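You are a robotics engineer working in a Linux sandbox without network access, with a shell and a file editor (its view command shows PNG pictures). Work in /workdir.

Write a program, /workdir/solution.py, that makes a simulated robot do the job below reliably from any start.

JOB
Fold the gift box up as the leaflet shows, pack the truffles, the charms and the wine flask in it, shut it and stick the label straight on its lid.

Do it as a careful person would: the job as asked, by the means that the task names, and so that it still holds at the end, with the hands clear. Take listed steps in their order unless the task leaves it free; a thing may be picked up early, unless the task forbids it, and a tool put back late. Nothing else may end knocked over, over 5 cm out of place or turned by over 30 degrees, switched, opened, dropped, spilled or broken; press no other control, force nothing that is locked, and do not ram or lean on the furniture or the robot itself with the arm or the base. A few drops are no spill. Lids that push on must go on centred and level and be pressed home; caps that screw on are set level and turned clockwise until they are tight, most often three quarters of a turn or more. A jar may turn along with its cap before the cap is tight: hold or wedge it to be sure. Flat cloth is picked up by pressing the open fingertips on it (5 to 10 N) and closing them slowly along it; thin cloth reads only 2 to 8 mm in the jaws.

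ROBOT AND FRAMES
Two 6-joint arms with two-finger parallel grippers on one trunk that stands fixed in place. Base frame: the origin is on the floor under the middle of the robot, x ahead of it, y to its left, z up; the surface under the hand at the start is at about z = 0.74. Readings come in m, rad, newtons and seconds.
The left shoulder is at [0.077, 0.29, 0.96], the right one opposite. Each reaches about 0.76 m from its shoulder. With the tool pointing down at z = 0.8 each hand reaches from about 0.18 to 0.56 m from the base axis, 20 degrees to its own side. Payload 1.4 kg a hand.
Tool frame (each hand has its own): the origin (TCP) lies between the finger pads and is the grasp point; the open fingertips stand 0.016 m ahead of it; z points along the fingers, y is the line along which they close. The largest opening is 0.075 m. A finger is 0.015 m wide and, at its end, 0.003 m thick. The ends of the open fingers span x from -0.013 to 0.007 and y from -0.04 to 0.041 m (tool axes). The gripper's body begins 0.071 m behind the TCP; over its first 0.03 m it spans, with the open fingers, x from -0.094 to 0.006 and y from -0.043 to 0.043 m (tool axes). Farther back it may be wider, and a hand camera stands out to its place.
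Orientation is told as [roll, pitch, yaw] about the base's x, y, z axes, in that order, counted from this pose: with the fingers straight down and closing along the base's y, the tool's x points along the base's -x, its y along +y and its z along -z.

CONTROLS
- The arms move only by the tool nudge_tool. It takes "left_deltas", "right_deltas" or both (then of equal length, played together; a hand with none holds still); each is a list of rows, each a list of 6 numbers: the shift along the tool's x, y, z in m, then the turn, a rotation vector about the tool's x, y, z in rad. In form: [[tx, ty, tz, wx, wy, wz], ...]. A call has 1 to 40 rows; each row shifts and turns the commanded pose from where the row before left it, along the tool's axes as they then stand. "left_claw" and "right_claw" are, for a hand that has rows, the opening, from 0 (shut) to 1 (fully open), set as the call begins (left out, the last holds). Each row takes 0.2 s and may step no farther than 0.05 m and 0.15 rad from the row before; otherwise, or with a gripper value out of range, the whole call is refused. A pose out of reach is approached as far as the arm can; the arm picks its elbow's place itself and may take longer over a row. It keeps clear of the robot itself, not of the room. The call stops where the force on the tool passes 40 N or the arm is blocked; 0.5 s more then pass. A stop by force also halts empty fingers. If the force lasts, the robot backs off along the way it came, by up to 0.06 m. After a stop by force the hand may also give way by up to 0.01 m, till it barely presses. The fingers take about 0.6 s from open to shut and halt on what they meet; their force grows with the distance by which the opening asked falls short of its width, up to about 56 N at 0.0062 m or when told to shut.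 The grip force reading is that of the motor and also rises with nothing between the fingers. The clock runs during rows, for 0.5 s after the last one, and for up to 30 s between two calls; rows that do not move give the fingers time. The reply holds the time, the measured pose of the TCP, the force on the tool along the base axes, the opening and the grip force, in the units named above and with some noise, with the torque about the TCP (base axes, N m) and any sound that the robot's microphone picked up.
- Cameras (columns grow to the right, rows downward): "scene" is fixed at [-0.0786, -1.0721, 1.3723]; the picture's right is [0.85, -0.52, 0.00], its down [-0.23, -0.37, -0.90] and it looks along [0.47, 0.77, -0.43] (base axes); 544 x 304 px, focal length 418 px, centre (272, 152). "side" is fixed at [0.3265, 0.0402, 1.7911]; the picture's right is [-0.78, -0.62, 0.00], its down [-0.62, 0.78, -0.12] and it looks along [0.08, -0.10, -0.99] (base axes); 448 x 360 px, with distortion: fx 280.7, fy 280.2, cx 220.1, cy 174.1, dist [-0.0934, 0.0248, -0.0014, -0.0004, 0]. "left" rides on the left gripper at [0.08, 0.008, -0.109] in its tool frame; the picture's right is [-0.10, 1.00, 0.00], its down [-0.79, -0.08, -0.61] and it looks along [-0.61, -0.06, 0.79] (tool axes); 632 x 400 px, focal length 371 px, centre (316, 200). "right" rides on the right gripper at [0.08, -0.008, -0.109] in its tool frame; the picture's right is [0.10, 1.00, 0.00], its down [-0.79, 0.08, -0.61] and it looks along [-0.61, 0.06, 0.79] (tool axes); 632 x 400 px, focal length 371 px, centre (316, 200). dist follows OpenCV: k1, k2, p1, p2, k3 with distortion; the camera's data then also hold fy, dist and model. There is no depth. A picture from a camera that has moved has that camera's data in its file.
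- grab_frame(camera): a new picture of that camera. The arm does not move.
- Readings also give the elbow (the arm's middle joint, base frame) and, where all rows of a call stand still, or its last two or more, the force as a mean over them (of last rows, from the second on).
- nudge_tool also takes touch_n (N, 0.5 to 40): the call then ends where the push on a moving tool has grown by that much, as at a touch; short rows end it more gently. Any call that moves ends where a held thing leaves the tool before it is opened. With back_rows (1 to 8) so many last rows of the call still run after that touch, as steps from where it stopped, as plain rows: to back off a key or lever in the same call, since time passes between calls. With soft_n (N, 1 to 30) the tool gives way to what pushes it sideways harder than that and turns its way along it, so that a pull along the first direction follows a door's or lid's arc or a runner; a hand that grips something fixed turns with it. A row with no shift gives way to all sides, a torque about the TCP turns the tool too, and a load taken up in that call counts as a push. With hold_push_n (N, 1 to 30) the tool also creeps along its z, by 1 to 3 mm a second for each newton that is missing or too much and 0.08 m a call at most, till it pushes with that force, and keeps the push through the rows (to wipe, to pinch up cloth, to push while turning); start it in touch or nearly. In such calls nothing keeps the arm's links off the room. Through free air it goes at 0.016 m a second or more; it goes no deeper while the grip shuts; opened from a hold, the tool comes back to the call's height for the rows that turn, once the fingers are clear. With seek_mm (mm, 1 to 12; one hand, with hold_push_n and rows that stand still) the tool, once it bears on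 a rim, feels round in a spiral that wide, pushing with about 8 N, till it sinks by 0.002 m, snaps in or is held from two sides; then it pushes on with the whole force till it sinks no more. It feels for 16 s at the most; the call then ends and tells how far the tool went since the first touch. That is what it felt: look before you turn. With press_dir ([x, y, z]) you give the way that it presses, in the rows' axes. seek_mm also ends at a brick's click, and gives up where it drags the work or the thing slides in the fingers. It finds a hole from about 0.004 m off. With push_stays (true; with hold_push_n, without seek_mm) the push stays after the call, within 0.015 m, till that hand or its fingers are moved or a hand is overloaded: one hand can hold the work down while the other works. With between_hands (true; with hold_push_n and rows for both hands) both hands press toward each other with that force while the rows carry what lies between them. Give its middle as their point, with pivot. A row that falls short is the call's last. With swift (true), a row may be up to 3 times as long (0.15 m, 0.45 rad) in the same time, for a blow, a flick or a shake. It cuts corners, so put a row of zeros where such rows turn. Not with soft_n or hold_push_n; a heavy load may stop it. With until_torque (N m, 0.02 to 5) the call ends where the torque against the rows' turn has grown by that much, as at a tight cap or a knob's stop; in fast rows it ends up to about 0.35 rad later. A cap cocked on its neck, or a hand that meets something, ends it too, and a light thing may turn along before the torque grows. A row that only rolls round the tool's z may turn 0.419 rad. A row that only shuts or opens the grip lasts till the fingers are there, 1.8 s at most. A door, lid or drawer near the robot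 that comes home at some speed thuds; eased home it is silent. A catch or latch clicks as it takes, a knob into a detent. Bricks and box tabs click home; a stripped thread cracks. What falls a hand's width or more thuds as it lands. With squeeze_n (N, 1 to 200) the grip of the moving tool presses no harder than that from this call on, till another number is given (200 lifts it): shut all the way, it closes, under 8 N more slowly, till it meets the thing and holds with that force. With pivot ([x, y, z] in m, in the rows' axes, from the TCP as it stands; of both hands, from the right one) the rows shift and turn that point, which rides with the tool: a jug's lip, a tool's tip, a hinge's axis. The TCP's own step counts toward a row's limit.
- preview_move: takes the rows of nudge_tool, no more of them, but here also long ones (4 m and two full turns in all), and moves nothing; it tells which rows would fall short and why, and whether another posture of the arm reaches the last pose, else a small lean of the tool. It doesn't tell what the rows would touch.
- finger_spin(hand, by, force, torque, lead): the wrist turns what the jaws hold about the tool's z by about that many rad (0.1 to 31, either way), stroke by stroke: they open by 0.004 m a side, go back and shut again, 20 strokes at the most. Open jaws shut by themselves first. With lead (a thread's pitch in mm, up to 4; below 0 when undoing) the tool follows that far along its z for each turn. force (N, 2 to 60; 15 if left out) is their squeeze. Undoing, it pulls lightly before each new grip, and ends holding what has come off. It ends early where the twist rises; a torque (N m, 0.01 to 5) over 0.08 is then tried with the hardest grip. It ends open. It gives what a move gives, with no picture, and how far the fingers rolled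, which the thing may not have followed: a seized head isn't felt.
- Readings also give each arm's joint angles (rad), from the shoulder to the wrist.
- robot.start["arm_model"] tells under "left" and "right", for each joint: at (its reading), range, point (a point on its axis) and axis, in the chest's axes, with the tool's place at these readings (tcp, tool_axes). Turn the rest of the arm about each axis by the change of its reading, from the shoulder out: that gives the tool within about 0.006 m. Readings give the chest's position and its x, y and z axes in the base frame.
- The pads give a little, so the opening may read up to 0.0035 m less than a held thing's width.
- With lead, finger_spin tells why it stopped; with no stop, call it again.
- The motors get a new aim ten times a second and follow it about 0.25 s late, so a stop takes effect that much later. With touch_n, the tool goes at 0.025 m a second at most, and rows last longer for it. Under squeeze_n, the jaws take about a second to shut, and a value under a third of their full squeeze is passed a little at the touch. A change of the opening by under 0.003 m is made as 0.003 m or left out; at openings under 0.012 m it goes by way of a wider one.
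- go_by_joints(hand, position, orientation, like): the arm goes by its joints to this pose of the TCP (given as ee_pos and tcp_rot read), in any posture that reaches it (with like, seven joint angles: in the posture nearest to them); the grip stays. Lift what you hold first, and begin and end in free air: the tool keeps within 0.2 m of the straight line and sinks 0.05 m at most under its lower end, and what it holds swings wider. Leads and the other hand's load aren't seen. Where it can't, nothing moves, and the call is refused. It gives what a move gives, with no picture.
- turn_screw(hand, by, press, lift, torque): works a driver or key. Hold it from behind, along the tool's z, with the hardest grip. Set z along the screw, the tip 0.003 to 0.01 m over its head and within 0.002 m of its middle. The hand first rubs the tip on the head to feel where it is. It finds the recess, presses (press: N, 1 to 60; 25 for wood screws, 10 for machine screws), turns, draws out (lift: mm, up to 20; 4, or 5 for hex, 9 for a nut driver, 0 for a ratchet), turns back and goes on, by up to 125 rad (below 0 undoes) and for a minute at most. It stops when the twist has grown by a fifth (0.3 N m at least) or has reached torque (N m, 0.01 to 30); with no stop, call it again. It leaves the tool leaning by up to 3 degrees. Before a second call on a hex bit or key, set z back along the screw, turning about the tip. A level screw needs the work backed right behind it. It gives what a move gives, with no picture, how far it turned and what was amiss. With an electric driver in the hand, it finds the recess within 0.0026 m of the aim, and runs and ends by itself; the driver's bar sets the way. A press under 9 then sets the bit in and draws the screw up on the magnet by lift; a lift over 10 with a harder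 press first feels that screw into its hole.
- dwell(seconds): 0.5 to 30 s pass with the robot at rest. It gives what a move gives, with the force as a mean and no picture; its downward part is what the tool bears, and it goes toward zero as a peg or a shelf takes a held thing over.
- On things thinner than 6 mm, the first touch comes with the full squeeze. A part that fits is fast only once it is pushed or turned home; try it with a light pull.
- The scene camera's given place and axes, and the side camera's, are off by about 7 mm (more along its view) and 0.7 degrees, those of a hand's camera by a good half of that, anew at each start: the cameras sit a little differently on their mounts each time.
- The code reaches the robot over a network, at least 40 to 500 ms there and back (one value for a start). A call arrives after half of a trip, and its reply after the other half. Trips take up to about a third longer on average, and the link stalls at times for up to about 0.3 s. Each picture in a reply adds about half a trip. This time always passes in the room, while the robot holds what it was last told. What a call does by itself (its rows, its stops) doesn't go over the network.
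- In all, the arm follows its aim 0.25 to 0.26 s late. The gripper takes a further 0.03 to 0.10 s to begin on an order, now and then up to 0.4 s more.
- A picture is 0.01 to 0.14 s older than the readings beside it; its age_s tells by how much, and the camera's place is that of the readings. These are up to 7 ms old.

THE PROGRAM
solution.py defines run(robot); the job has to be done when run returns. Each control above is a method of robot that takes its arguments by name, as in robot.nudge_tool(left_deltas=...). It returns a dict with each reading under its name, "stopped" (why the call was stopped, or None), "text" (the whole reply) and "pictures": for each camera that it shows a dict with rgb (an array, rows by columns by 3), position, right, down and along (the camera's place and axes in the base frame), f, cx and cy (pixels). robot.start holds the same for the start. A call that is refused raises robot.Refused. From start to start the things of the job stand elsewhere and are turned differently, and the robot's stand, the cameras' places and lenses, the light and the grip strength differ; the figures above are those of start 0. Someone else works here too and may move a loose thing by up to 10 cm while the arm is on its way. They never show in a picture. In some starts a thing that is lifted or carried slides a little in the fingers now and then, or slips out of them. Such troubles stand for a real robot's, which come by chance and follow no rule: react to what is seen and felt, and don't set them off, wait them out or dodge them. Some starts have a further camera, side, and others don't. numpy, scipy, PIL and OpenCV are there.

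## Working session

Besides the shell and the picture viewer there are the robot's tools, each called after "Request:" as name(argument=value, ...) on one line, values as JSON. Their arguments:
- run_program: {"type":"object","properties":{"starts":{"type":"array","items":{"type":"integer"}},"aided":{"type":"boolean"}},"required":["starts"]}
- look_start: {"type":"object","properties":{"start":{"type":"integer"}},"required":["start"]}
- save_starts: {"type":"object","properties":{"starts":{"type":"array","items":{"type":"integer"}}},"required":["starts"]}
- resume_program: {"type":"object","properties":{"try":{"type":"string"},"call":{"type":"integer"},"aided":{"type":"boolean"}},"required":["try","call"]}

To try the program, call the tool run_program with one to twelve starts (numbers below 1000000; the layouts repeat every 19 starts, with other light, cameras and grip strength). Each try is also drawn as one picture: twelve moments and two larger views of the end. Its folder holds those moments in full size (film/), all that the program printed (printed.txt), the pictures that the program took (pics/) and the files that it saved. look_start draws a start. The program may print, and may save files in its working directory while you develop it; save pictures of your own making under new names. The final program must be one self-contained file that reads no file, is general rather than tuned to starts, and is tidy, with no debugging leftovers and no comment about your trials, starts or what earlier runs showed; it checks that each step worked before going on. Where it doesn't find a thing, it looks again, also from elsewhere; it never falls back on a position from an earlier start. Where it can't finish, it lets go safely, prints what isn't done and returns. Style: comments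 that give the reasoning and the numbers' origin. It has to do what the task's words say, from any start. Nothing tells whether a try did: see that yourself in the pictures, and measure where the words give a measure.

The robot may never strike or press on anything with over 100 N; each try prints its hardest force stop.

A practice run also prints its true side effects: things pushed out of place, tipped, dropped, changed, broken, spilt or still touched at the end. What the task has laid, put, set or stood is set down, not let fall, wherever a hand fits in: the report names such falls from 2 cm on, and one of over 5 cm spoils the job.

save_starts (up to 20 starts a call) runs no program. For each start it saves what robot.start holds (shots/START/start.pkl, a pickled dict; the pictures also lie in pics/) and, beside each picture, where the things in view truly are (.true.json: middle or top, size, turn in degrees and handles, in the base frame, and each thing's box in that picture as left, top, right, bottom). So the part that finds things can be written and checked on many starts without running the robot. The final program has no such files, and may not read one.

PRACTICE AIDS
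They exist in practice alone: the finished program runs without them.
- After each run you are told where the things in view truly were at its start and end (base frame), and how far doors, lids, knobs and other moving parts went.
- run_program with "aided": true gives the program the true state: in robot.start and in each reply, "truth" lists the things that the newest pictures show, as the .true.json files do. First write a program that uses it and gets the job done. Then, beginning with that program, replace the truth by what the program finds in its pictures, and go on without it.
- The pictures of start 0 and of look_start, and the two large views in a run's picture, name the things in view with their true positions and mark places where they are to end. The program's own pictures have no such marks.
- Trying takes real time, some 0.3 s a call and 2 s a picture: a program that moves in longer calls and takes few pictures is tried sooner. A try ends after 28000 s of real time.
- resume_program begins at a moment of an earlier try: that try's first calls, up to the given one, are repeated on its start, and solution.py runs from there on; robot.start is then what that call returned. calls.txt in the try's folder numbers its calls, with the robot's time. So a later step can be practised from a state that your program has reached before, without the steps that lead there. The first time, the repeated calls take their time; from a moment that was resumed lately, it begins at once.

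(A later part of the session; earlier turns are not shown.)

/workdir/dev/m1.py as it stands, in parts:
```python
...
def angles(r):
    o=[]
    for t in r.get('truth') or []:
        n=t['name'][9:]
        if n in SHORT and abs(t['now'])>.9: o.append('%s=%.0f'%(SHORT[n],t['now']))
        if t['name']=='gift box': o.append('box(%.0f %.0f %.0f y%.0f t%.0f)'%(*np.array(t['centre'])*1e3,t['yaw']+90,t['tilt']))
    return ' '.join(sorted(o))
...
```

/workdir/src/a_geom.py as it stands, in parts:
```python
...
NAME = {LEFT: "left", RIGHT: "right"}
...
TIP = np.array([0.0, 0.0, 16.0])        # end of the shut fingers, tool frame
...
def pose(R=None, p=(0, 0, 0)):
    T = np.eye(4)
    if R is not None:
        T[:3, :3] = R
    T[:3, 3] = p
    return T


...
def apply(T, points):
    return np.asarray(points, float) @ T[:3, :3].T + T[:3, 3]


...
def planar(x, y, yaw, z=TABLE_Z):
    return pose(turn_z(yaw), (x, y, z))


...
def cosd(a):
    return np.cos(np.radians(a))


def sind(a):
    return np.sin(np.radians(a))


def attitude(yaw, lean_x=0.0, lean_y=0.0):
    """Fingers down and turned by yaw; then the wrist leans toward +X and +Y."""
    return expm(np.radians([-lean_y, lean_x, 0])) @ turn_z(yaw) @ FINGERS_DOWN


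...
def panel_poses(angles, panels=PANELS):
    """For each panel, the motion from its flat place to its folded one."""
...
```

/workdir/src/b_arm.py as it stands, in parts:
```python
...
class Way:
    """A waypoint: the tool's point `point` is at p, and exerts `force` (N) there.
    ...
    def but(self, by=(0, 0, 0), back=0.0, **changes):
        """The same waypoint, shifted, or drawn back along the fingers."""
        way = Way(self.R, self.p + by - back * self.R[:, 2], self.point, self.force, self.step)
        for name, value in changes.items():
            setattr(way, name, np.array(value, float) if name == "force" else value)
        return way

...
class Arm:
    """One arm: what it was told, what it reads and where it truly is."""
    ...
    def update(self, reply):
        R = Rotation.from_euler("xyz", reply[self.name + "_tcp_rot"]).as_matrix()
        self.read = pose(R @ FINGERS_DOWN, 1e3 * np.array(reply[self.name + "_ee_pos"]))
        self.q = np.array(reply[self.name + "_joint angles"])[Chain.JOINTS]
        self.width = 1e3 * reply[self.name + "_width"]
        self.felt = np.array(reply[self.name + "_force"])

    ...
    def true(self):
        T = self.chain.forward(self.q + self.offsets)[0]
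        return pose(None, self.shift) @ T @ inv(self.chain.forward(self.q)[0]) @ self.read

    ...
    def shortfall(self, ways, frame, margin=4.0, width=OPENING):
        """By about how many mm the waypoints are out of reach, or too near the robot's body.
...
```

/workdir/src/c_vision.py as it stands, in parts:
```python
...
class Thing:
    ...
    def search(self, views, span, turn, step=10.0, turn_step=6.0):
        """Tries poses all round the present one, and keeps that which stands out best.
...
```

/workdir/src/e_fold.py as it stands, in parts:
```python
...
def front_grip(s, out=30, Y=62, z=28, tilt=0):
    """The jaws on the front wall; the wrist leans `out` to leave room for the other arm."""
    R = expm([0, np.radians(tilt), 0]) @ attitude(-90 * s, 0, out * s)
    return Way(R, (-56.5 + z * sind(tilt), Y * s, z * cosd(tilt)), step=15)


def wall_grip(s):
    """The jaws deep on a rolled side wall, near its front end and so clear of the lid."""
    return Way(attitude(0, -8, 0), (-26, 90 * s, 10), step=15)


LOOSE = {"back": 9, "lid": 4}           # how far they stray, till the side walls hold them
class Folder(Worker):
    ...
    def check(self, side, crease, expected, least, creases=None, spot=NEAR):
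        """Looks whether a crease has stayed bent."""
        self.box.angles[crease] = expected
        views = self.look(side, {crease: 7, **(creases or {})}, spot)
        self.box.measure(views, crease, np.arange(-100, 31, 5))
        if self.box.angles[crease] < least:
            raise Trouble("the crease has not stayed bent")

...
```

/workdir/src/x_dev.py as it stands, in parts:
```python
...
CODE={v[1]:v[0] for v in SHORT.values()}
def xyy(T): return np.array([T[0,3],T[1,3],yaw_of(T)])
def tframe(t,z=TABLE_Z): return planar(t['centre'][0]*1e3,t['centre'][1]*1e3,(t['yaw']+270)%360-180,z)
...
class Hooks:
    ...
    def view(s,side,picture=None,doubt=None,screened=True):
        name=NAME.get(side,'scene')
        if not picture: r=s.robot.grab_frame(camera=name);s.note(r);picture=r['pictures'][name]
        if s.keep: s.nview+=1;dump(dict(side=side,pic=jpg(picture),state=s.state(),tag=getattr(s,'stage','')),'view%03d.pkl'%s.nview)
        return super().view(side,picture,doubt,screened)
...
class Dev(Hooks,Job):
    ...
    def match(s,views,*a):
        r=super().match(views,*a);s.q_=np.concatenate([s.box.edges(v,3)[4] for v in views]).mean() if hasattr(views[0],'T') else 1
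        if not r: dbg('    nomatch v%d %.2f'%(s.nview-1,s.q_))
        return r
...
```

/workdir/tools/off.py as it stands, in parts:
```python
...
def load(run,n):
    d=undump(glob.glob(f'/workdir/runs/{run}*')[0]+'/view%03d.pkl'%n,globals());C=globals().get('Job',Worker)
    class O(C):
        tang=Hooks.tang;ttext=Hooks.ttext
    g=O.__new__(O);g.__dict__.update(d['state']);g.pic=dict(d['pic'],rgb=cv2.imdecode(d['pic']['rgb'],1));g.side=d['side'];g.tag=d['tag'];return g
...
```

```bash
cd /workdir; cat runs/091_start7/dbg.txt | cut -c1-220; echo; cat runs/092_start7/dbg.txt | cut -c1-200; ls runs/091_start7 runs/087_start7 | tr '\n' ' ' | cut -c1-900; cat runs/091_start7/solution.py 2>/dev/null | tail -22; cat tools/l.sh tools/lk.py tools/mk.sh
```

```text
      c71 R [147 -62 100]>[136 -65 101] F[ 3  0 16] w2 | B=138 F=-39 ro=-4 box(401 -21 y0 t139)
SAVED a call 72 t=138
      c73 L [99 55 37]>[103  58  46] F[-15   4  26] w0 | B=139 F=-45 L=4 lo=-3 ro=-3 box(412 -20 y-4 t144)
      c74 L [100  55  36]>[113  56  48] F[-11   3  23] w0 R [149 -62  97]>[155 -67  91] F[ 5 -2 14] w2 | B=140 F=-60 L~4 lbe=-4 lo=-2 box(422 -21 y-4 t156)
      c75 L [101  55  34]>[124  55  50] F[-9  3 18] w0 R [152 -62  94]>[165 -69  77] F[ 9  0 10] w2 | B=141 F=-78 L~4 lbe=-6 box(433 -22 y-4 t171)
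      c76 L [102  55  33]>[122  56  38] F[-3 -3  9] w0 R [154 -62  91]>[122 -85  58] F[3 2 1] w2 | B~141 F=-90 L=53 b=100 lbe=-11 box(386 -32 y-8 t165)
      c77 L [103  55  31]>[104  76  17] F[-3  1  2] w0 R [156 -62  88]>[  82 -103   55] F[3 0 2] w2 | B~141 F=-86 L~53 b=100 lbe=-10 lfe=22 lo=3 lw=3 box(343 -49 y-8 t160)
      c78 L [103  55  31]>[105  83  13] F[-2  0  1] w0 R [156 -62  88]>[  55 -115   58] F[ 0 -1  3] w2 | B~141 F=-72 L=51 lbe~-10 lfe=38 lo=2 box(314 -55 y-10 t168)
      c81 L [ 20 220 150]>[ 20 220 150] F[ 1 -1 -1] w0 R [147 -62 100]>[132 -75  92] F[2 0 2] w2 | B=135 F=-67 L=34 lbe~-10 lfe~38 lo~2 rw=5 box(386 -24 y-2 t167)
      c82 R [-59 -62  28]>[-44 -47  37] F[2 1 6] w2 | B=140 F=-128 L=69 lbe~-10 lfe~38 lo~2 rbe=-8 box(226 -6 y-1 t151)
      c83 R [-56 -62  28]>[-50 -56  30] F[2 4 5] w2 | B=141 F=-127 L=74 lbe~-10 lfe~38 lo~2 rbe=-9 box(221 -11 y-1 t145)
      c84 L [-30 150 145]>[-31 149 146] F[0 1 1] w75 | B=141 F=-127 L=74 lbe~-10 lfe=20 lo~2 rbe=-9 box(220 -11 y-1 t145)
    nomatch v30 0.13
      c87 L [-30 165 175]>[-31 166 175] F[-1  0  0] w75 | B=141 F=-127 L=74 lbe~-10 lfe~20 lo~2 rbe=-9 box(220 -11 y-1 t145)
    nomatch v32 0.15
      c90 L [-30 180 205]>[-29 180 204] F[ 0  0 -1] w75 | B=141 F=-127 L=75 lbe~-10 lfe~20 lo~2 rbe=-9 box(220 -11 y-1 t145)
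    nomatch v34 0.12

      c78 R [-37 -62  20]>[-36 -62  21] F[ 1  1 10] w2 | B=42 F=133 L~11 box(315 -20 y0 t0)
      c79 L [-16  55  46]>[-16  56  46] F[-3 -1  8] w0 | B=42 F=134 L~11 box(315 -20 y-1 t0)
      c80 R [-37 -62  20]>[-37 -62  20] F[ 2  0 -1] w22 L [-12  55  41]>[-11  57  41] F[-3  0  8] w0 | B=41 F=140 L~11 lfe=-5 rfe=-5 box(316 -20 y-1 t0)
      c81 R [  -2 -161   86]>[  -1 -160   85] F[ 2  0 -1] w22 | B~41 F=140 L~11 b=56 lfe=-7 rfe=-7 box(316 -20 y-1 t0)
      c82 L [-6 55 34]>[-7 57 35] F[-6  0 18] w0 | B~41 F=145 L~11 b=56 lfe=-17 rfe=-17 box(316 -20 y-1 t0)
      c85 L [-6 55 34]>[-6 57 34] F[-3 -1 10] w0 | B~41 F=148 L~11 b=56 lfe=-27 rfe=-27 box(316 -20 y-1 t0)
      c86 L [-77 105 133]>[-77 105 132] F[ 0 -1 -2] w0 | B~41 F=88 L~11 b=57 lfe=-12 rfe=-12 box(323 -19 y-3 t0)
      c87 L [-30 150 145]>[-30 150 145] F[-1  1  0] w74 | B~41 F~88 L~11 b=57 lfe=-12 rfe=-12 box(323 -19 y-3 t0)
    look L v31 q0.93  e(-10.6 1.5 y1.7) F+8 rfe+12 lfe+12 B+11 L-11 sh [ -2.6  -0.4 -12.0]
95.63915823002536 B~41 F~88 L~11 lfe~-12 rfe~-12 box(323 -19 y-3 t0)
SAVED f150 call 89 t=180
      c90 R [-56 -62  28]>[-56 -62  28] F[-1  0  2] w28 | B=55 F=88 L~11 lfe=-12 rfe=-12 box(323 -19 y-3 t0)
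      c91 R [-56 -62  28]>[-56 -62  28] F[0 0 1] w2 | B=56 F=89 L~11 lfe=-12 rfe=-9 box(319 -17 y-1 t0)
      c92 R [-56 -62  28]>[-55 -64  27] F[-1  0  8] w2 | B=56 F=89 L~11 lfe=-12 rfe=-9 box(319 -16 y-1 t0)
      c93 R [-37 -62  20]>[-37 -63  20] F[ 0 -3  8] w2 | B=43 F=133 L~11 lfe=-12 rfe=-9 box(319 -16 y-1 t0)
      c94 L [-16  55  46]>[-13  57  45] F[ 1 -1  0] w0 | B=43 F=133 L~11 lfe=-12 rfe=-9 box(319 -16 y-1 t0)
      c95 R [-37 -62  20]>[-38 -62  20] F[ 2  0 -1] w22 L [-12  55  41]>[-9 58 39] F[-2  1  2] w0 | B=42 F=135 L~11 lfe=-12 rfe=-9 box(320 -16 y-2 t0)
      c96 R [  -2 -161   86]>[  -1 -160   85] F[ 2  0 -1] w22 | B~42 F=134 L~11 b=56 lfe=-12 rfe=-9 box(322 -16 y-2 t0)
      c97 L [-2 55 26]>[-2 58 26] F[-3  2 10] w0 | B~42 F=145 L~11 b=58 lfe=-18 rfe=-18 box(326 -16 y-3 t0)
      c100 L [-2 55 26]>[-2 58 25] F[-1  1  8] w0 | B~42 F=146 L~11 b=58 lfe=-22 rfe=-22 box(326 -16 y-3 t0)
      c101 L [-77 105 133]>[-77 105 133] F[-1  2  0] w0 | B=55 F=88 L~11 lfe=-12 rfe=-12 box(341 -17 y-7 t0)
      c102 L [-30 150 145]>[-30 151 146] F[-1  1  0] w75 | B~55 F=88 L~11 b=58 lfe=-12 rfe=-12 box(341 -17 y-7 t0)
    look L v34 q0.80  e(-13.1 -0.5 y2.7) F+14 rfe+12 lfe+12 B-5 L-12 sh [-7.5  3.3 -2.9]
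101.26040090922268 B~55 F~88 L~11 lfe~-12 rfe~-12 box(341 -17 y-7 t0)
SAVED f158 call 104 t=213
      c105 R [-56 -62  28]>[-57 -62  28] F[-2 -2  0] w28 | B=55 F=88 L~11 lfe=-12 rfe=-12 box(341 -17 y-7 t0)
      c106 R [-56 -62  28]>[-56 -62  28] F[0 0 0] w2 | B=56 F=89 L~11 lfe=-12 rfe=-9 box(334 -14 y-4 t0)
      c107 R [-56 -62  28]>[-57 -64  27] F[ 1  0 12] w2 | B=56 F=89 L~11 lfe=-12 rfe=-9 box(333 -14 y-5 t0)
runs/087_start7: c104.pkl c116.pkl c123.pkl c35.pkl c39.pkl c57.pkl c63.pkl c77.pkl c81.pkl c88.pkl c95.pkl calls.txt dbg.txt film film.png pics printed.txt s2.pkl s3.pkl solution.py view022.pkl view023.pkl view024.pkl view025.pkl view026.pkl view027.pkl view028.pkl view029.pkl view030.pkl view031.pkl view032.pkl view033.pkl view034.pkl view035.pkl view036.pkl view037.pkl view038.pkl view039.pkl view040.pkl view041.pkl view042.pkl view043.pkl view044.pkl view045.pkl view046.pkl view047.pkl view048.pkl view049.pkl view050.pkl view051.pkl  runs/091_start7: a.pkl calls.txt dbg.txt film film.png pics printed.txt solution.py view028.pkl view029.pkl view030.pkl view031.pkl view032.pkl view033.pkl view034.pkl view035.pkl 
    self.go(LEFT, [pin.but(force=(0, 0, -19))])
    self.go(RIGHT, [swung(angle, min(angle / 7, 10), min(3 + angle / 16, 7.5)) for angle in range(6, 103, 6)])
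    for onward in (7.5, 10, 12.5, 15):
        self.go(RIGHT, [swung(102, 10, onward).but(rest=3)])
        if apply(inv(self.frame(RIGHT)) @ self.arm[RIGHT].true(), TIP)[0] > swung(102, 0, 0).p[0]: break
    self.go(RIGHT, [swung(105, 14, 7)])
    self.go(LEFT, [pin.but((38, 58, 70)), Way(attitude(-45, -10, 20), (130, 270, 190), pin.point)])
    g.stage='x'
    self.go(RIGHT, [swung(angle, 14 - (angle - 110) / 5, 5) for angle in range(110, 141, 6)]);g.view(None);g.save('a')
    def heel(angle,push,gap=0):
        radial, tangent = np.array([-cosd(angle), 0, sind(angle)]), np.array([sind(angle), 0, cosd(angle)])
        return Way(attitude(-90,-25,18),(56.5,55,2)+55*radial-gap*tangent,force=push*tangent,step=8)
    self.go(LEFT,[Way(attitude(-70,-15,20),(60,160,150)),heel(140,0,50).but(step=40),heel(140,0,10).but(step=15),heel(140,5).but(rest=1)])
    push={LEFT:5,RIGHT:8}
    for k in range(5):
        for s in NAME: push[s]+=np.clip(31-np.linalg.norm(g.arm[s].felt),-4,9)
        a=min(142+2*k,148)
        self.both({LEFT:[heel(a,push[LEFT]).but(rest=2)],RIGHT:[swung(a,.8*push[RIGHT],.6*push[RIGHT])]})
    self.wait(5);g.view(None)
    self.both({LEFT:[heel(146,10),heel(140,0),heel(138,0,50).but(step=20),Way(attitude(-70,-15,20),(20,220,150))],RIGHT:[swung(144,7,5),swung(140,5,4)]})
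    self.go(RIGHT, [swung(angle, 3 * (angle > 60), -1) for angle in range(130, -1, -10)])
    self.hold(RIGHT, 10);self.look(LEFT,LOOSE);self.hold(RIGHT,10)
#!/bin/sh
# l.sh [width] [run]
cd /workdir; d=$(ls -d runs/${2}*|tail -1); echo $d
sed -E 's/ [a-zA-Z]+~-?[0-9]+//g; s/ [lr](fe|be|o|t|i)=(8[6-9]|9[0-4])\b//g; s/\[ +/[/g; s/  +/ /g; s/ t0\)/)/; s/; the commanded pose.*//' $d/dbg.txt | cut -c1-${1:-170}; grep -A30 Traceback $d/printed.txt | tail -5
"""lk.py run n... : hand+scene views n,n+1 with the believed state (before the fit) or, with T, the truth"""
import sys;sys.path.insert(0,'/workdir/tools')
from off import *
ims=[];T='T' in sys.argv
for n in [int(a) for a in sys.argv[2:] if a!='T']:
    for k in(0,1):
        g=load(sys.argv[1],n+k);v=g.view(g.side,g.pic)
        if T: g.box.frame=tframe(g.truth['gift box']);g.box.angles=g.tang()
        if k:
            c=v.project(g.box.frame[:3,3]+(0,0,50)).astype(int);im=overlay(v,[g.box],'',2);x,y=np.clip(2*c-(170,130),0,None);im=im[y:y+260,x:x+340]
        else: im=overlay(v,[g.box],'%d %s'%(n,g.ttext().split('box')[0]),.65)
        ims.append(im)
sheet([np.hstack([np.pad(i,((0,260-i.shape[0]),(0,0),(0,0))) for i in ims[k:k+2]]) for k in range(0,len(ims),2)],2)
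#!/bin/sh
# mk.sh experiment.py  -> solution.py
cd /workdir; cat src/[a-w]_*.py src/x_dev.py "$@" > solution.py; python3 -m py_compile solution.py
```

```bash
cd /workdir; cat src/c_vision.py
```

```text
# ---------------------------------------------------------------- seeing

# Each colour test is about 1 higher on its thing than on what lies around it. They use
# ratios, of the channels or of neighbouring pixels, so shade and exposure matter little.

def red_card(r, g, b):
    """The card gives 0.24 here, wood 0.03; the last term leaves out the mauve walls."""
    red = (r + b - 2 * g - 2 * np.maximum(b - g - 0.15 * (r - g), 0)) / (r + g + b + 30)
    return np.clip(red / 0.24, 0, 1)


def grey(r, g, b):
    """The feeder and the tray give about 0, wood -0.12."""
    return np.clip((b - r) / (r + g + b + 30), -0.14, 0.03) / 0.12


def teal(r, g, b):
    return np.clip((g + b - 2 * r) / (r + g + b + 30) / 0.2, 0, 1)


def dark(r, g, b):
    return -np.log(np.maximum(np.maximum(r, g), b) + 20)


def amber(r, g, b):
    """The wine and the gilt neck give 0.2, wood 0.07 at the most."""
    return np.clip((g - b) / (r + g + b + 30), 0.04, 0.18) / 0.14


def white(r, g, b):
    """Steep, since in sunlight the feeder's top is nearly as bright as the label."""
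    return 2.5 * np.log(np.minimum(np.minimum(r, g), b) + 20)


def robot_hulls(arm):
    """Convex pieces that cover an arm and its hand, in the base frame."""
    hand = [apply(arm.true(), hull) for hull in hand_hulls(arm.width)]
    joints = arm.chain.forward(arm.q + arm.offsets)[2]
    joints = [joints[0] * (1, 1, 0) + (0, 0, 870), *joints[1:5], hand[-2].mean(0)]
    cube = corners(*[(-42, 42)] * 3)
    return hand + [np.vstack([a + cube, b + cube]) for a, b in zip(joints, joints[1:])]


def camera_pose(picture):
    R = np.array([picture["right"], picture["down"], picture["along"]]).T
    return pose(Rotation.from_matrix(R).as_matrix(), 1e3 * np.array(picture["position"]))


class View:
    """A picture and its camera's pose T, which may be off by `doubt` (mm, degrees).

    `pivot` is the point about which the two doubts are independent.
    """

    def __init__(self, picture, T, pivot, doubt):
        rgb = np.asarray(picture["rgb"])
        self.f = np.array([picture["f"], picture.get("fy", picture["f"])], float)
        self.centre = np.array([picture["cx"], picture["cy"]]) - 0.5
        if picture.get("dist") is not None:
            K = np.array([[self.f[0], 0, self.centre[0]], [0, self.f[1], self.centre[1]], [0, 0, 1]])
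            rgb = cv2.undistort(rgb, K, np.array(picture["dist"], float))
        self.rgb = cv2.GaussianBlur(rgb.astype(np.float32), (0, 0), 0.7)
        self.T, self.pivot, self.doubt = T, np.array(pivot, float), doubt
        self.hidden = np.zeros(rgb.shape[:2], np.uint8)
        self._tested = {}

    def test(self, colour):
        """The picture under a colour test, NaN where something stands in the way."""
        if colour not in self._tested:
            values = colour(*np.moveaxis(self.rgb, 2, 0))
            self._tested[colour] = np.where(self.hidden > 0, np.nan, values)
        return self._tested[colour]

    def pixels(self, local):
        return local[..., :2] / np.maximum(local[..., 2:], 1e-3) * self.f + self.centre

    def project(self, points):
        return self.pixels(apply(inv(self.T), points))

    def paint(self, mask, points):
        """Fills in the convex hull of the points, cut off just before the lens."""
        local = apply(inv(self.T), points)
        seen, behind = local[local[:, 2] >= 15], local[local[:, 2] < 15]
        if len(seen):
            a, b = seen[:, None], behind[None]
            cuts = a + (b - a) * (a[..., 2:] - 15) / (a[..., 2:] - b[..., 2:])
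            uv = self.pixels(np.vstack([seen, cuts.reshape(-1, 3)]))
            cv2.fillConvexPoly(mask, cv2.convexHull(np.round(8 * uv).astype(np.int32)), 1, shift=3)

    def hide(self, hulls, margin):
        mask = np.zeros_like(self.hidden)
        for hull in hulls:
            self.paint(mask, hull)
        self.hidden |= cv2.dilate(mask, np.ones((2 * margin + 1,) * 2, np.uint8))


def sample(image, uv, order=1, outside=np.nan):
    return map_coordinates(image, [uv[..., 1], uv[..., 0]], order=order, cval=outside)


class Thing:
    """Something to find by its silhouette: convex panels, a colour test and a pose.

    Each panel is a slab between the two `heights`. Unless it is `solid`, only its faces
    have the colour.
    """

    def __init__(self, panels, colour, heights, solid=True):
        self.panels, self.colour, self.heights, self.solid = panels, colour, heights, solid
        self.frame, self.angles = planar(0, 0, 0), {}
        self.outline, self.rim, self.inside = {}, {}, {}
        for name, (_, _, _, outline) in panels.items():
            points = self.outline[name] = np.c_[outline, np.zeros(len(outline))]
            rim = []
            for a, b in zip(points, np.roll(points, -1, 0)):
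                length = np.linalg.norm(b - a)
                along = (b - a) / length
                out = np.cross(along, (0, 0, 1))
                out *= np.sign(out @ (a - points.mean(0)))
                rim += [(a + u * along, along, out) for u in np.arange(2.5, length - 1, 4)]
            self.rim[name] = np.array(rim)
            low, high = points.min(0), points.max(0)
            counts = np.maximum(np.round(np.sqrt((high - low) / 3)), 1)
            grid = corners(*[l + (h - l) * (np.arange(n) + 0.5) / n
                             for l, h, n in zip(low, high, counts)])
            p, _, out = self.rim[name].transpose(1, 0, 2)
            self.inside[name] = grid[(((grid[:, None] - p) * out).sum(2) < 0).all(1)]

    def __copy__(self):
        twin = object.__new__(Thing)
        twin.__dict__.update(self.__dict__, angles=dict(self.angles))
        return twin

    @classmethod
    def block(cls, size, colour, heights):
        x, y = size[0] / 2, size[1] / 2
        return cls({"body": (None, None, None, _both([(-x, y), (x, y)]))}, colour, heights)

    def hulls(self):
        return [apply(self.frame @ T, np.vstack([self.outline[name] + (0, 0, z) for z in self.heights]))
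                for name, T in panel_poses(self.angles, self.panels).items()]

    def cover(self, view):
        mask = np.zeros_like(view.hidden)
        for hull in self.hulls():
            under, over = np.split(hull, 2)
            facing = (view.T[:3, 3] - under[0]) @ (over[0] - under[0]) > 0
            view.paint(mask, hull if self.solid else over if facing else under)
        return mask

    def hangs_on(self, name, crease):
        while name is not None and name != crease:
            name = self.panels[name][0]
        return name is not None

    def silhouette(self, view):
        """Points on it: their panels, places, pixels and outward normals in the picture."""
        names, rims = [], []
        for k, (name, T) in enumerate(panel_poses(self.angles, self.panels).items()):
            T = self.frame @ T
            rim = self.rim[name] @ T[:3, :3].T
            rim[:, 0] += T[:3, 3]
            # Of the slab's two faces, that one bounds the picture whose edge lies farther out.
            eye = view.T[:3, 3] - rim[:, 0]
            upper = (eye @ T[:3, 2] > 0) ^ (self.solid & ((eye * rim[:, 2]).sum(1) > 0))
            rim[:, 0] += np.where(upper, *self.heights[::-1])[:, None] * T[:3, 2]
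            names += [k] * len(rim)
            rims.append(rim)
        points, along, out = np.vstack(rims).transpose(1, 0, 2)
        uv = view.project(points)
        normal = (view.project(points + along) - uv)[:, ::-1] * (1, -1)
        normal /= np.linalg.norm(normal, axis=1, keepdims=True) + 1e-9
        normal *= np.sign(((view.project(points + out) - uv) * normal).sum(1))[:, None]
        # Narrow slits show the card's own colour, so an edge needs some room outside it.
        taken = self.cover(view) | view.hidden
        free = apply(inv(view.T), points)[:, 2] > 40
        for gap in (2, 4, 8):
            free &= sample(taken, uv + gap * normal, 0, 1) == 0
        return np.array(names)[free], points[free], uv[free], normal[free]

    def edges(self, view, reach):
        """For each point of the silhouette, how far out the colour ends, within `reach` px."""
        names, points, uv, normal = self.silhouette(view)
        steps = np.arange(-reach - 2, reach + 2.1)
        profile = sample(view.test(self.colour), uv[:, None] + steps[:, None] * normal[:, None])
        drop = np.nan_to_num(profile[:, :-2] - profile[:, 2:])
        k = 1 + (drop[:, 1:-1] * (1 - 0.5 * np.abs(steps[2:-2]) / reach)).argmax(1)
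        before, peak, after = (drop[np.arange(len(k)), k + i] for i in (-1, 0, 1))
        fraction = np.clip(0.5 * (before - after) / np.minimum(before - 2 * peak + after, -1e-6), -1, 1)
        found = peak > 0.15
        return names, points, normal, steps[1:-1][k] + fraction, found

    def fit(self, views, doubt, creases=None, reaches=(24, 16, 10, 6, 4, 3, 3)):
        """Moves the thing, its creases and the cameras till the silhouettes lie on the edges.

        `doubt` is that of its place and turn, `creases` = {name: doubt}. Gives the share
        of the silhouette that then lies on an edge.
        """
        creases = creases or {}
        sigma = np.array([doubt[0], doubt[0], doubt[1], *creases.values()]
                         + [d for view in views for d in view.doubt for _ in range(3)], float)
        moved = np.zeros(len(sigma))
        for reach in reaches:
            rows, errors, scales = [], [], []
            for k, view in enumerate(views):
                names, points, normal, error, found = self.edges(view, reach)
                J, depth = self._slopes(view, names, points, normal, creases)
                row = np.zeros((len(J), len(sigma)))
                first = 3 + len(creases)
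                row[:, :first], row[:, first + 6 * k:first + 6 * k + 6] = J[:, :first], J[:, first:]
                rows.append(row[found])
                errors.append(error[found])
                # Half a pixel from the picture and 0.7 mm from the outline's measures.
                scales.append(np.hypot(0.5, 0.7 * view.f[0] / depth[found]))
            J, error, scale = np.vstack(rows), np.concatenate(errors), np.concatenate(scales)
            step = np.zeros(len(sigma))
            for _ in range(4):
                # Neighbouring points err alike, so five of them count as one.
                slack = np.maximum(reach / 3, scale)
                weight = 0.2 / slack ** 2 / (1 + ((error - J @ step) / slack) ** 2)
                H = J.T @ (J * weight[:, None]) + np.diag(sigma ** -2.0)
                step = np.linalg.solve(H, J.T @ (weight * error) - moved / sigma ** 2)
            moved += step
            self.frame = pose(None, (*step[:2], 0)) @ self.frame @ pose(turn_z(step[2]))
            for name, turn in zip(creases, step[3:]):
                self.angles[name] = self.angles.get(name, 0.0) + turn
            for view, change in zip(views, step[3 + len(creases):].reshape(-1, 6)):
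                view.T = pose(None, change[:3]) @ about(view.pivot, change[3:]) @ view.T
                view.pivot = view.pivot + change[:3]
        self.covariance = np.linalg.inv(H)
        on_edge = np.concatenate([self.edges(view, 3)[4] for view in views])
        return on_edge.mean() if len(on_edge) >= 12 else 0.0

    def _slopes(self, view, names, points, normal, creases):
        """Pixels by which each point moves outward per mm or degree of each unknown."""
        local = apply(inv(view.T), points)
        slope = normal * view.f / local[:, 2:]
        slope = np.c_[slope, -(slope * local[:, :2]).sum(1) / local[:, 2]] @ view.T[:3, :3].T

        def turning(centre):
            return np.radians(np.cross(points - centre, slope))

        columns = [slope[:, :2], turning(self.frame[:3, 3])[:, 2]]
        poses = panel_poses(self.angles, self.panels)
        for crease in creases:
            parent, point, axis, _ = self.panels[crease]
            T = self.frame @ poses[parent]
            rides = np.array([self.hangs_on(name, crease) for name in self.panels])[names]
            columns.append(rides * (turning(apply(T, (*point, 1))) @ (T[:3, :2] @ axis)))
        return np.column_stack(columns + [-slope, -turning(view.pivot)]), local[:, 2]

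    def search(self, views, span, turn, step=10.0, turn_step=6.0):
        """Tries poses all round the present one, and keeps that which stands out best.

        Gives by how much its colour test exceeds that just outside its silhouette.
        """
        poses = panel_poses(self.angles, self.panels)
        top = (0, 0, self.heights[1])
        inside = np.vstack([apply(poses[name], grid + top) for name, grid in self.inside.items()])
        ring = np.vstack([apply(poses[name], rim[::4, 0] + 1.2 * step * rim[::4, 2] + (0, 0, z))
                          for name, rim in self.rim.items() for z in self.heights])
        probes = []
        for view in views:
            wide = copy.copy(view)      # takes in what may come into view at other poses
            wide.f = view.f / 2
            free = sample(self.cover(wide), wide.project(apply(self.frame, ring)), 0, 1) == 0
            probes.append((view, inside, ring[free]))
        shifts = corners(*[np.arange(-span, span + 1, step)] * 2, [0])[:, None]
        best, start = -np.inf, self.frame
        for yaw in np.arange(-turn, turn + 1, turn_step):
            frame, score = start @ pose(turn_z(yaw)), 0
            for view, *groups in probes:
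                means, seen = [], 1.0
                for points in groups:
                    values = sample(view.test(self.colour), view.project(apply(frame, points) + shifts), 0)
                    count = np.isfinite(values).sum(1)
                    means.append(np.nansum(values, 1) / np.maximum(count, 1))
                    seen = np.minimum(seen, count / max(len(points), 1))
                score = score + (means[0] - means[1]) * np.sqrt(seen) / len(views)
            if score.max() > best:
                best, self.frame = score.max(), pose(None, shifts[score.argmax(), 0]) @ frame
        return best

    def mismatch(self, views):
        """The area, in cm2, that is coloured in the pictures or in the model but not in both."""
        total = 0.0
        for view in views:
            colour, cover = view.test(self.colour), self.cover(view) > 0
            wrong = (cover & (colour < 0.5)) | (~cover & (colour > 0.5))
            depth = np.linalg.norm(self.frame[:3, 3] - view.T[:3, 3])
            total += wrong.sum() * (depth / view.f[0] / 10) ** 2
        return total

    def cut_edge(self, view, name):
        """The length, in cm, over which a panel's brown cut edge shows as a line across the colour."""
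        T = self.frame @ panel_poses(self.angles, self.panels)[name]
        points, along, _ = self.rim[name].transpose(1, 0, 2)
        points = points + (0, 0, np.mean(self.heights))
        uv = view.project(apply(T, points))
        normal = (view.project(apply(T, points + along)) - uv)[:, ::-1] * (1, -1)
        normal /= np.linalg.norm(normal, axis=1, keepdims=True) + 1e-9
        profile = sample(view.test(self.colour), uv[:, None] + np.arange(-10, 11)[:, None] * normal[:, None])
        dip = np.nan_to_num(np.minimum(profile[:, :-12], profile[:, 12:]) - profile[:, 6:-6])
        return 0.4 * np.clip(2 * dip.max(1), 0, 1).sum()

    def measure(self, views, crease, turns):
        """Changes a crease by that of the turns which fits best; a tie goes to the least.

        Red card before red card has no silhouette, but its cut edge shows to the first view.
        """
        expected, costs = self.angles.get(crease, 0.0), []
        for turn in turns:
            self.angles[crease] = expected + turn
            lines = sum(self.cut_edge(view, crease) for view in views[:1])
            costs.append(self.mismatch(views) - lines + 0.01 * abs(turn))
        self.angles[crease] = expected + turns[np.argmin(costs)]


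def finger_apex(view, guess):
    """The top of a fingertip that stands against red card, near the pixel `guess`."""
    x, y = np.round(guess).astype(int) - 30
    patch = view.rgb[y:y + 60, x:x + 60]
    if red_card(*patch[:8].reshape(-1, 3).T).min() < 0.4:
        return None
    patch = cv2.resize(patch[..., 0], None, fx=4, fy=4, interpolation=cv2.INTER_CUBIC)
    dark, bright = np.percentile(patch[-40:], 12), np.median(patch[:40])
    mask = cv2.morphologyEx((patch < (dark + bright) / 2).astype(np.uint8), cv2.MORPH_OPEN,
                            np.ones((7, 7), np.uint8))
    count, labels = cv2.connectedComponents(mask)
    if bright < 1.5 * dark + 10 or count < 2:
        return None
    rows, columns = np.nonzero(labels == 1 + np.bincount(labels[-8:].ravel(), minlength=count)[1:].argmax())
    top = rows.min()
    if not 20 < top < 200:
        return None
    middle = columns[(rows > top + 4) & (rows < top + 12)].mean()
    return np.array([x + (middle + 0.5) / 4, y + top / 4]) - 0.5


def camera_place(view, mount, width):
    """Where a hand camera sits in the tool frame, from the two open fingertips, or None."""
    half, rays = width / 2 + 1.75, []
    for g in (-1, 1):
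        apex = finger_apex(view, view.pixels(apply(inv(mount), (6, g * half, 15.3))))
        if apex is None:
            return None
        rays.append(mount[:3, :3] @ np.r_[(apex - view.centre) / view.f, 1])
    lengths = np.linalg.lstsq(np.c_[-rays[0], rays[1]], (0, 2 * half, 0), rcond=None)[0]
    place = (6, 0, 15.3) - (rays[0] * lengths[0] + rays[1] * lengths[1]) / 2
    return place if np.linalg.norm(place - mount[:3, 3]) < 14 else None


def make_goods():
    """The three goods in the order of packing, as measured; each is long along its Y."""
    # The flask's wine shows at its shoulder and round a white label; its neck is gilt.
    flask = Thing({"body": (None, None, None, [(-23, -50), (23, -50), (23, 24), (-23, 24)]),
                   "neck": (None, None, None, [(-7, 24), (7, 24), (7, 50), (-7, 50)])},
                  amber, (8, 22))
    flask.inside["body"] = np.vstack([corners((-14, 0, 14), (17, 22), [0]),
                                      corners((-21, 21), (-40, -20, 0), [0])])
    return {"truffles": Thing.block((50, 105), dark, (5, 22)),
            "charms": Thing.block((50, 80), teal, (5, 21)),
            "wine flask": flask}
```

```bash
cd /workdir; cat tools/off.py | head -40; sed -n 1,60p tools/chk.py | cut -c1-200 | grep -n "def " ; cat v/t33.py | head -30
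```

```text
"""offline access to saved views: from off import *"""
import sys,os,glob,json,time
os.makedirs('/tmp/fake',exist_ok=True);os.chdir('/tmp/fake')
exec(''.join(open(f).read() for f in sorted(glob.glob('/workdir/src/[a-x]_*.py'))));os.chdir('/workdir')
def load(run,n):
    d=undump(glob.glob(f'/workdir/runs/{run}*')[0]+'/view%03d.pkl'%n,globals());C=globals().get('Job',Worker)
    class O(C):
        tang=Hooks.tang;ttext=Hooks.ttext
    g=O.__new__(O);g.__dict__.update(d['state']);g.pic=dict(d['pic'],rgb=cv2.imdecode(d['pic']['rgb'],1));g.side=d['side'];g.tag=d['tag'];return g
def overlay(v,things,text='',sc=.6,reach=3):
    im=np.clip(v.rgb,0,255).astype('u1')[...,::-1].copy();im[v.hidden>0]//=2;im=cv2.resize(im,None,fx=sc,fy=sc,interpolation=cv2.INTER_AREA if sc<1 else cv2.INTER_CUBIC)
    for t in things:
        _,P,n,e,ok=t.edges(v,reach)
        for u,o in zip(((v.project(P)+.5)*sc).astype(int),ok):
            if 0<=u[0]<im.shape[1] and 0<=u[1]<im.shape[0]: im[u[1]:u[1]+2,u[0]:u[0]+2]=(0,255,0) if o else(255,255,0)
    cv2.putText(im,text,(3,14),0,.45,(0,0,0),3);cv2.putText(im,text,(3,14),0,.45,(0,255,255),1);return im
def sheet(ims,cols=4,out='/workdir/v/a.png'):
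    h=max(i.shape[0] for i in ims);w=max(i.shape[1] for i in ims);ims=[np.pad(i,((0,h-i.shape[0]),(0,w-i.shape[1]),(0,0))) for i in ims];ims+=[ims[0]*0]*(-len(ims)%cols)
    cv2.imwrite(out,np.vstack([np.hstack(ims[i:i+cols]) for i in range(0,len(ims),cols)]))
6:def hullpts(V,step=4):
12:def boxp(x,y,z): return [(a,b,c) for a in x for b in y for c in z]
17:def handpts(w): return np.vstack([FING+[0,w/2,0],(FING+[0,w/2,0])*[1,-1,1],BODY])
18:def armpts(s,T,B):
20:def bulge(s,T,B,q):
24:def ctl(s,T):
29:def ctld(a,b): return (np.linalg.norm(a[0][:,None]-b[0],axis=2)-a[1][:,None]-b[1]+np.where((_G[:,None]>=5)&(_G>=5),1e3,0)).min()
30:def shelf(W): return np.hypot(np.maximum(W[:,0]-120,0),np.maximum(W[:,2]-870,0)).min()-48
31:def pdist(name,T,P):
37:def panel_poses(a): return {k:a.get('root',np.eye(4))@v for k,v in _pp(a).items()}
38:def flipT(th):
40:def nm(n): return n if isinstance(n,str) else n[0].replace(' ear','E')+'LR'[n[1]<0]
41:def tool(R,p,pt=TIP): return pose(R,p)@pose(None,-np.array(pt,float))
42:def check(ang,hands,B=None,lim=12,skip=18):
import sys;sys.path.insert(0,'/workdir/tools');import chk
from off import *
d=pickle.load(open('shots/7/start.pkl','rb'));A={s:Arm(s,d) for s in NAME}
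for bx in (330,348):
 for lean,X,z,B in((40,22,18,68),(40,18,8,88),(32,17,16,68),(32,13,6,88),(26,12,14,68),(26,8,5,88)):
    w=Way(attitude(0,-lean),(X,-91,z));an={'back':B,'front':88,('back ear',-1):89,('front ear',-1):89,('back ear',1):89,('front ear',1):89}
    F=planar(bx,0,3);l=front_grip(1,28,56,45)
    print(bx,lean,B,chk.check(an,{-1:(w.pose(),30),1:(l.pose(),3)},F),'short %.0f'%A[-1].shortfall([w,w.but(back=70)],F,4,30))
    if B==88: print('      roll',chk.check(an,{-1:(w.pose(),3),1:(Way(attitude(0,-7,4),(-36,43,48),(0,-39,16)).pose(),75)},F).split('|')[-1])
```

```bash
cd /workdir; cat > v/t34.py <<'E'
import sys;sys.path.insert(0,'/workdir/tools');import chk
from off import *
d=pickle.load(open('shots/7/start.pkl','rb'));A={s:Arm(s,d) for s in NAME}
def lid_grip(B,L,lean,X=222,Y=-62):
    T=panel_poses({'back':B,'lid':L})['lid']
    z=np.array([-cosd(lean),sind(lean),0]);x=np.array([-sind(lean),-cosd(lean),0])
    return Way(T[:3,:3]@np.c_[x,np.cross(z,x),z],apply(T,(X,Y,1.3)))
for bx,by,yaw in ((310,0,0),(330,0,0),(330,40,0),(350,0,0),(330,0,-10),(330,0,10)):
  o=[]
  for lean in (30,40,50,60,70):
    F=planar(bx,by,yaw)
    o.append('%d:'%lean+'/'.join('%.0f'%A[-1].shortfall([w,w.but(back=70)],F,4,40) for w in (lid_grip(56,0,lean),lid_grip(70,0,lean),lid_grip(86,3,lean))))
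  print(bx,by,yaw,*o)
an={'back':86,'lid':3,'front':88,('back ear',1):80,('front ear',1):80,('outer',1):90,('top',1):50,('inner',1):60}
for lean in (30,45,60):
  w=lid_grip(86,3,lean)
  for l in (Way(attitude(0,-7,4),(-36,43,48),(0,-39,16)),wall_grip(1),Way(attitude(0,-7,15),(-36,55,93),(0,-39,16))):
    print(lean,chk.check(an,{-1:(w.pose(),3),1:(l.pose(),75)},planar(330,0,2)))
  print(lean,'front',chk.check({'back':86,'front':90},{-1:(w.pose(),3),1:(front_grip(1).pose(),3)},planar(330,0,2)))
E
python3 v/t34.py | cut -c1-200
```

```text
310 0 0 30:214/139/0 40:224/44/0 50:224/0/0 60:154/0/0 70:85/0/0
330 0 0 30:213/137/0 40:193/126/0 50:212/17/0 60:214/0/0 70:179/0/0
330 40 0 30:151/165/0 40:176/92/0 50:138/0/0 60:105/0/0 70:27/0/0
350 0 0 30:211/150/0 40:198/116/0 50:158/73/0 60:201/6/0 70:138/0/0
330 0 -10 30:186/43/0 40:182/0/0 50:141/0/0 60:3/0/0 70:0/0/0
330 0 10 30:200/169/0 40:226/169/0 50:214/147/0 60:244/156/0 70:228/203/0
30 R lid:1@5,-1,-3 tuck:1@-23,-1,-7 wingR:8@5,-1,-3 | L tuck:5@-118,-33,-165 innerL:5@5,-37,-3 | hands:42 ctl:14
30 R lid:1@5,-1,-3 tuck:1@-23,-1,-7 wingR:8@5,-1,-3 | L lid:6@-92,-37,-54 tuck:1@-117,-34,-163 frontEL:10@6,1,-55 wingL:7@-92,-5,-55 outerL:8@6,1,-55 topL:3@6,-1,-55 innerL:0@-8,-37,-36 | hands:50 ctl
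30 R lid:1@5,-1,-3 tuck:1@-23,-1,-7 wingR:8@5,-1,-3 | L  | hands:96 ctl:69
30 front R lid:1@5,-5,-4 tuck:0@-34,-8,-41 wingR:9@5,-5,-4 | L front:1@-28,-1,-10 frontEL:1@5,-1,-33 | hands:84 ctl:54
45 R lid:1@3,-1,-7 tuck:1@-28,-1,-10 wingR:3@5,-1,-3 | L tuck:5@-118,-33,-165 innerL:5@5,-37,-3 | hands:72 ctl:34
45 R lid:1@3,-1,-7 tuck:1@-28,-1,-10 wingR:3@5,-1,-3 | L lid:6@-92,-37,-54 tuck:1@-117,-34,-163 frontEL:10@6,1,-55 wingL:7@-92,-5,-55 outerL:8@6,1,-55 topL:3@6,-1,-55 innerL:0@-8,-37,-36 | hands:79 ct
45 R lid:1@3,-1,-7 tuck:1@-28,-1,-10 wingR:3@5,-1,-3 | L  | hands:120 ctl:89
45 front R lid:0@5,-6,-6 tuck:0@-29,-7,-21 wingR:3@5,-5,-4 | L front:1@-28,-1,-10 frontEL:1@5,-1,-33 | hands:106 ctl:72
60 R lid:1@-2,-1,-8 tuck:1@-27,-1,-9 wingR:1@3,-1,-5 | L tuck:5@-118,-33,-165 innerL:5@5,-37,-3 | hands:101 ctl:53
60 R lid:1@-2,-1,-8 tuck:1@-27,-1,-9 wingR:1@3,-1,-5 | L lid:6@-92,-37,-54 tuck:1@-117,-34,-163 frontEL:10@6,1,-55 wingL:7@-92,-5,-55 outerL:8@6,1,-55 topL:3@6,-1,-55 innerL:0@-8,-37,-36 | hands:89 ct
60 R lid:1@-2,-1,-8 tuck:1@-27,-1,-9 wingR:1@3,-1,-5 | L  | hands:121 ctl:110
60 front R lid:0@5,-5,-4 tuck:0@-28,-7,-10 wingR:0@5,-5,-4 | L front:1@-28,-1,-10 frontEL:1@5,-1,-33 | hands:107 ctl:89
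```

```bash
cd /workdir; cat > v/t35.py <<'E'
import sys;sys.path.insert(0,'/workdir/tools')
from off import *
for n in (31,34):
  for var in range(3):
    g=load('092',n);h=load('092',n+1);v=[g.view(g.side,g.pic),g.view(None,h.pic)]
    g.box.angles.update({('front ear',1):-10,('front ear',-1):-10,'front':87,'back':57,'lid':5})
    cre={**LOOSE,'front':6,('front ear',1):6,('front ear',-1):6}
    if var>0: g.box.search(v,24,9,4,3)
    if var==2: cre['back']=7
    ok=g.match(v,cre,0)
    print(n,var,ok,xyy(g.box.frame)-xyy(tframe(h.truth['gift box'])),{CODE[k]:round(a) for k,a in g.box.angles.items()},v[0].pivot-apply(g.arm[1].true(),TIP)+g.arm[1].shift)
E
python3 v/t35.py; grep look runs/087_start7/dbg.txt | cut -c1-120
```

```text
31 0 True [-3.0  0.4 -0.5] {'F': 88, 'L': 4, 'B': 56, 'lfe': -13, 'rfe': -12} [-1.0  1.8 -2.4]
31 1 True [-2.7 -0.1 -0.6] {'F': 88, 'L': 4, 'B': 56, 'lfe': -13, 'rfe': -12} [-0.7  1.5 -2.4]
31 2 True [-2.6 -0.0 -0.6] {'F': 88, 'L': 4, 'B': 56, 'lfe': -13, 'rfe': -12} [-0.7  1.5 -2.4]
34 0 True [-3.9 -0.8  0.0] {'F': 88, 'L': -1, 'B': 53, 'lfe': -14, 'rfe': -18} [-1.7  4.8  2.9]
34 1 True [-2.1 -0.8 -0.4] {'F': 87, 'L': 3, 'B': 53, 'lfe': -10, 'rfe': -14} [-3.9  3.2  0.7]
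34 2 True [-2.3 -0.2 -0.3] {'F': 87, 'L': 4, 'B': 60, 'lfe': -9, 'rfe': -14} [-3.5  2.3  1.2]
    look R v22 q0.97  e(-2.7 -1.8 y0.0)  sh [-0.3 -0.2  1.0]
    look L v24 q0.90  e(-2.4 -1.2 y0.1)  sh [ 0.2 -0.4 -0.8]
    look L v26 q0.99  e(-3.3 0.9 y0.3)  sh [-0.1  1.8 -1.5]
    look L v28 q0.99  e(-1.2 0.5 y-0.4) L-12 sh [-0.3  2.7 -3.5]
    look L v30 q0.99  e(-1.8 0.4 y-0.1) L-12 sh [-2.6  2.1 -1.9]
    look L v32 q0.99  e(-2.8 -0.3 y-0.2) lbe+4 L-11 sh [-3.6  4.7 -1.6]
    look L v34 q0.99  e(-1.7 -0.8 y-0.6) lbe+4 lfe-3 L-11 sh [-1.6  5.3 -0.9]
    look L v36 q0.99  e(-2.6 1.4 y-0.6) lo-39 lbe-7 lfe-5 L-11 sh [-0.3  3.8 -2.5]
    look L v38 q0.98  e(-2.6 0.6 y-0.6) lo-40 lbe-7 lfe-5 L-11 sh [-3.5  4.4 -1.5]
    look R v40 q0.98  e(-2.6 1.0 y0.0) lbe+4 lfe-5 L-12 sh [-1.9  0.8 -0.1]
    look R v42 q0.99  e(-2.9 0.0 y-0.3) rfe-5 lbe+4 lfe-4 L-12 sh [-0.6  0.2 -1.3]
    look L v44 q0.98  e(-2.7 -0.8 y-0.6) rfe-4 lfe-3 sh [-0.0  4.0 -0.5]
    look L v46 q0.98  e(-1.7 -0.9 y-0.2) lbe+5 lfe-3 sh [ 0.8  3.9 -1.1]
    look L v48 q0.99  e(-1.7 -0.0 y-0.1) rfe+4 lbe+6 lfe-3 sh [ 1.0  5.1 -2.4]
    look L v50 q0.98  e(-2.0 -1.5 y-0.6) lo+4 rfe+9 lbe+7 lfe-3 sh [ 1.0  4.6 -7.5]
```

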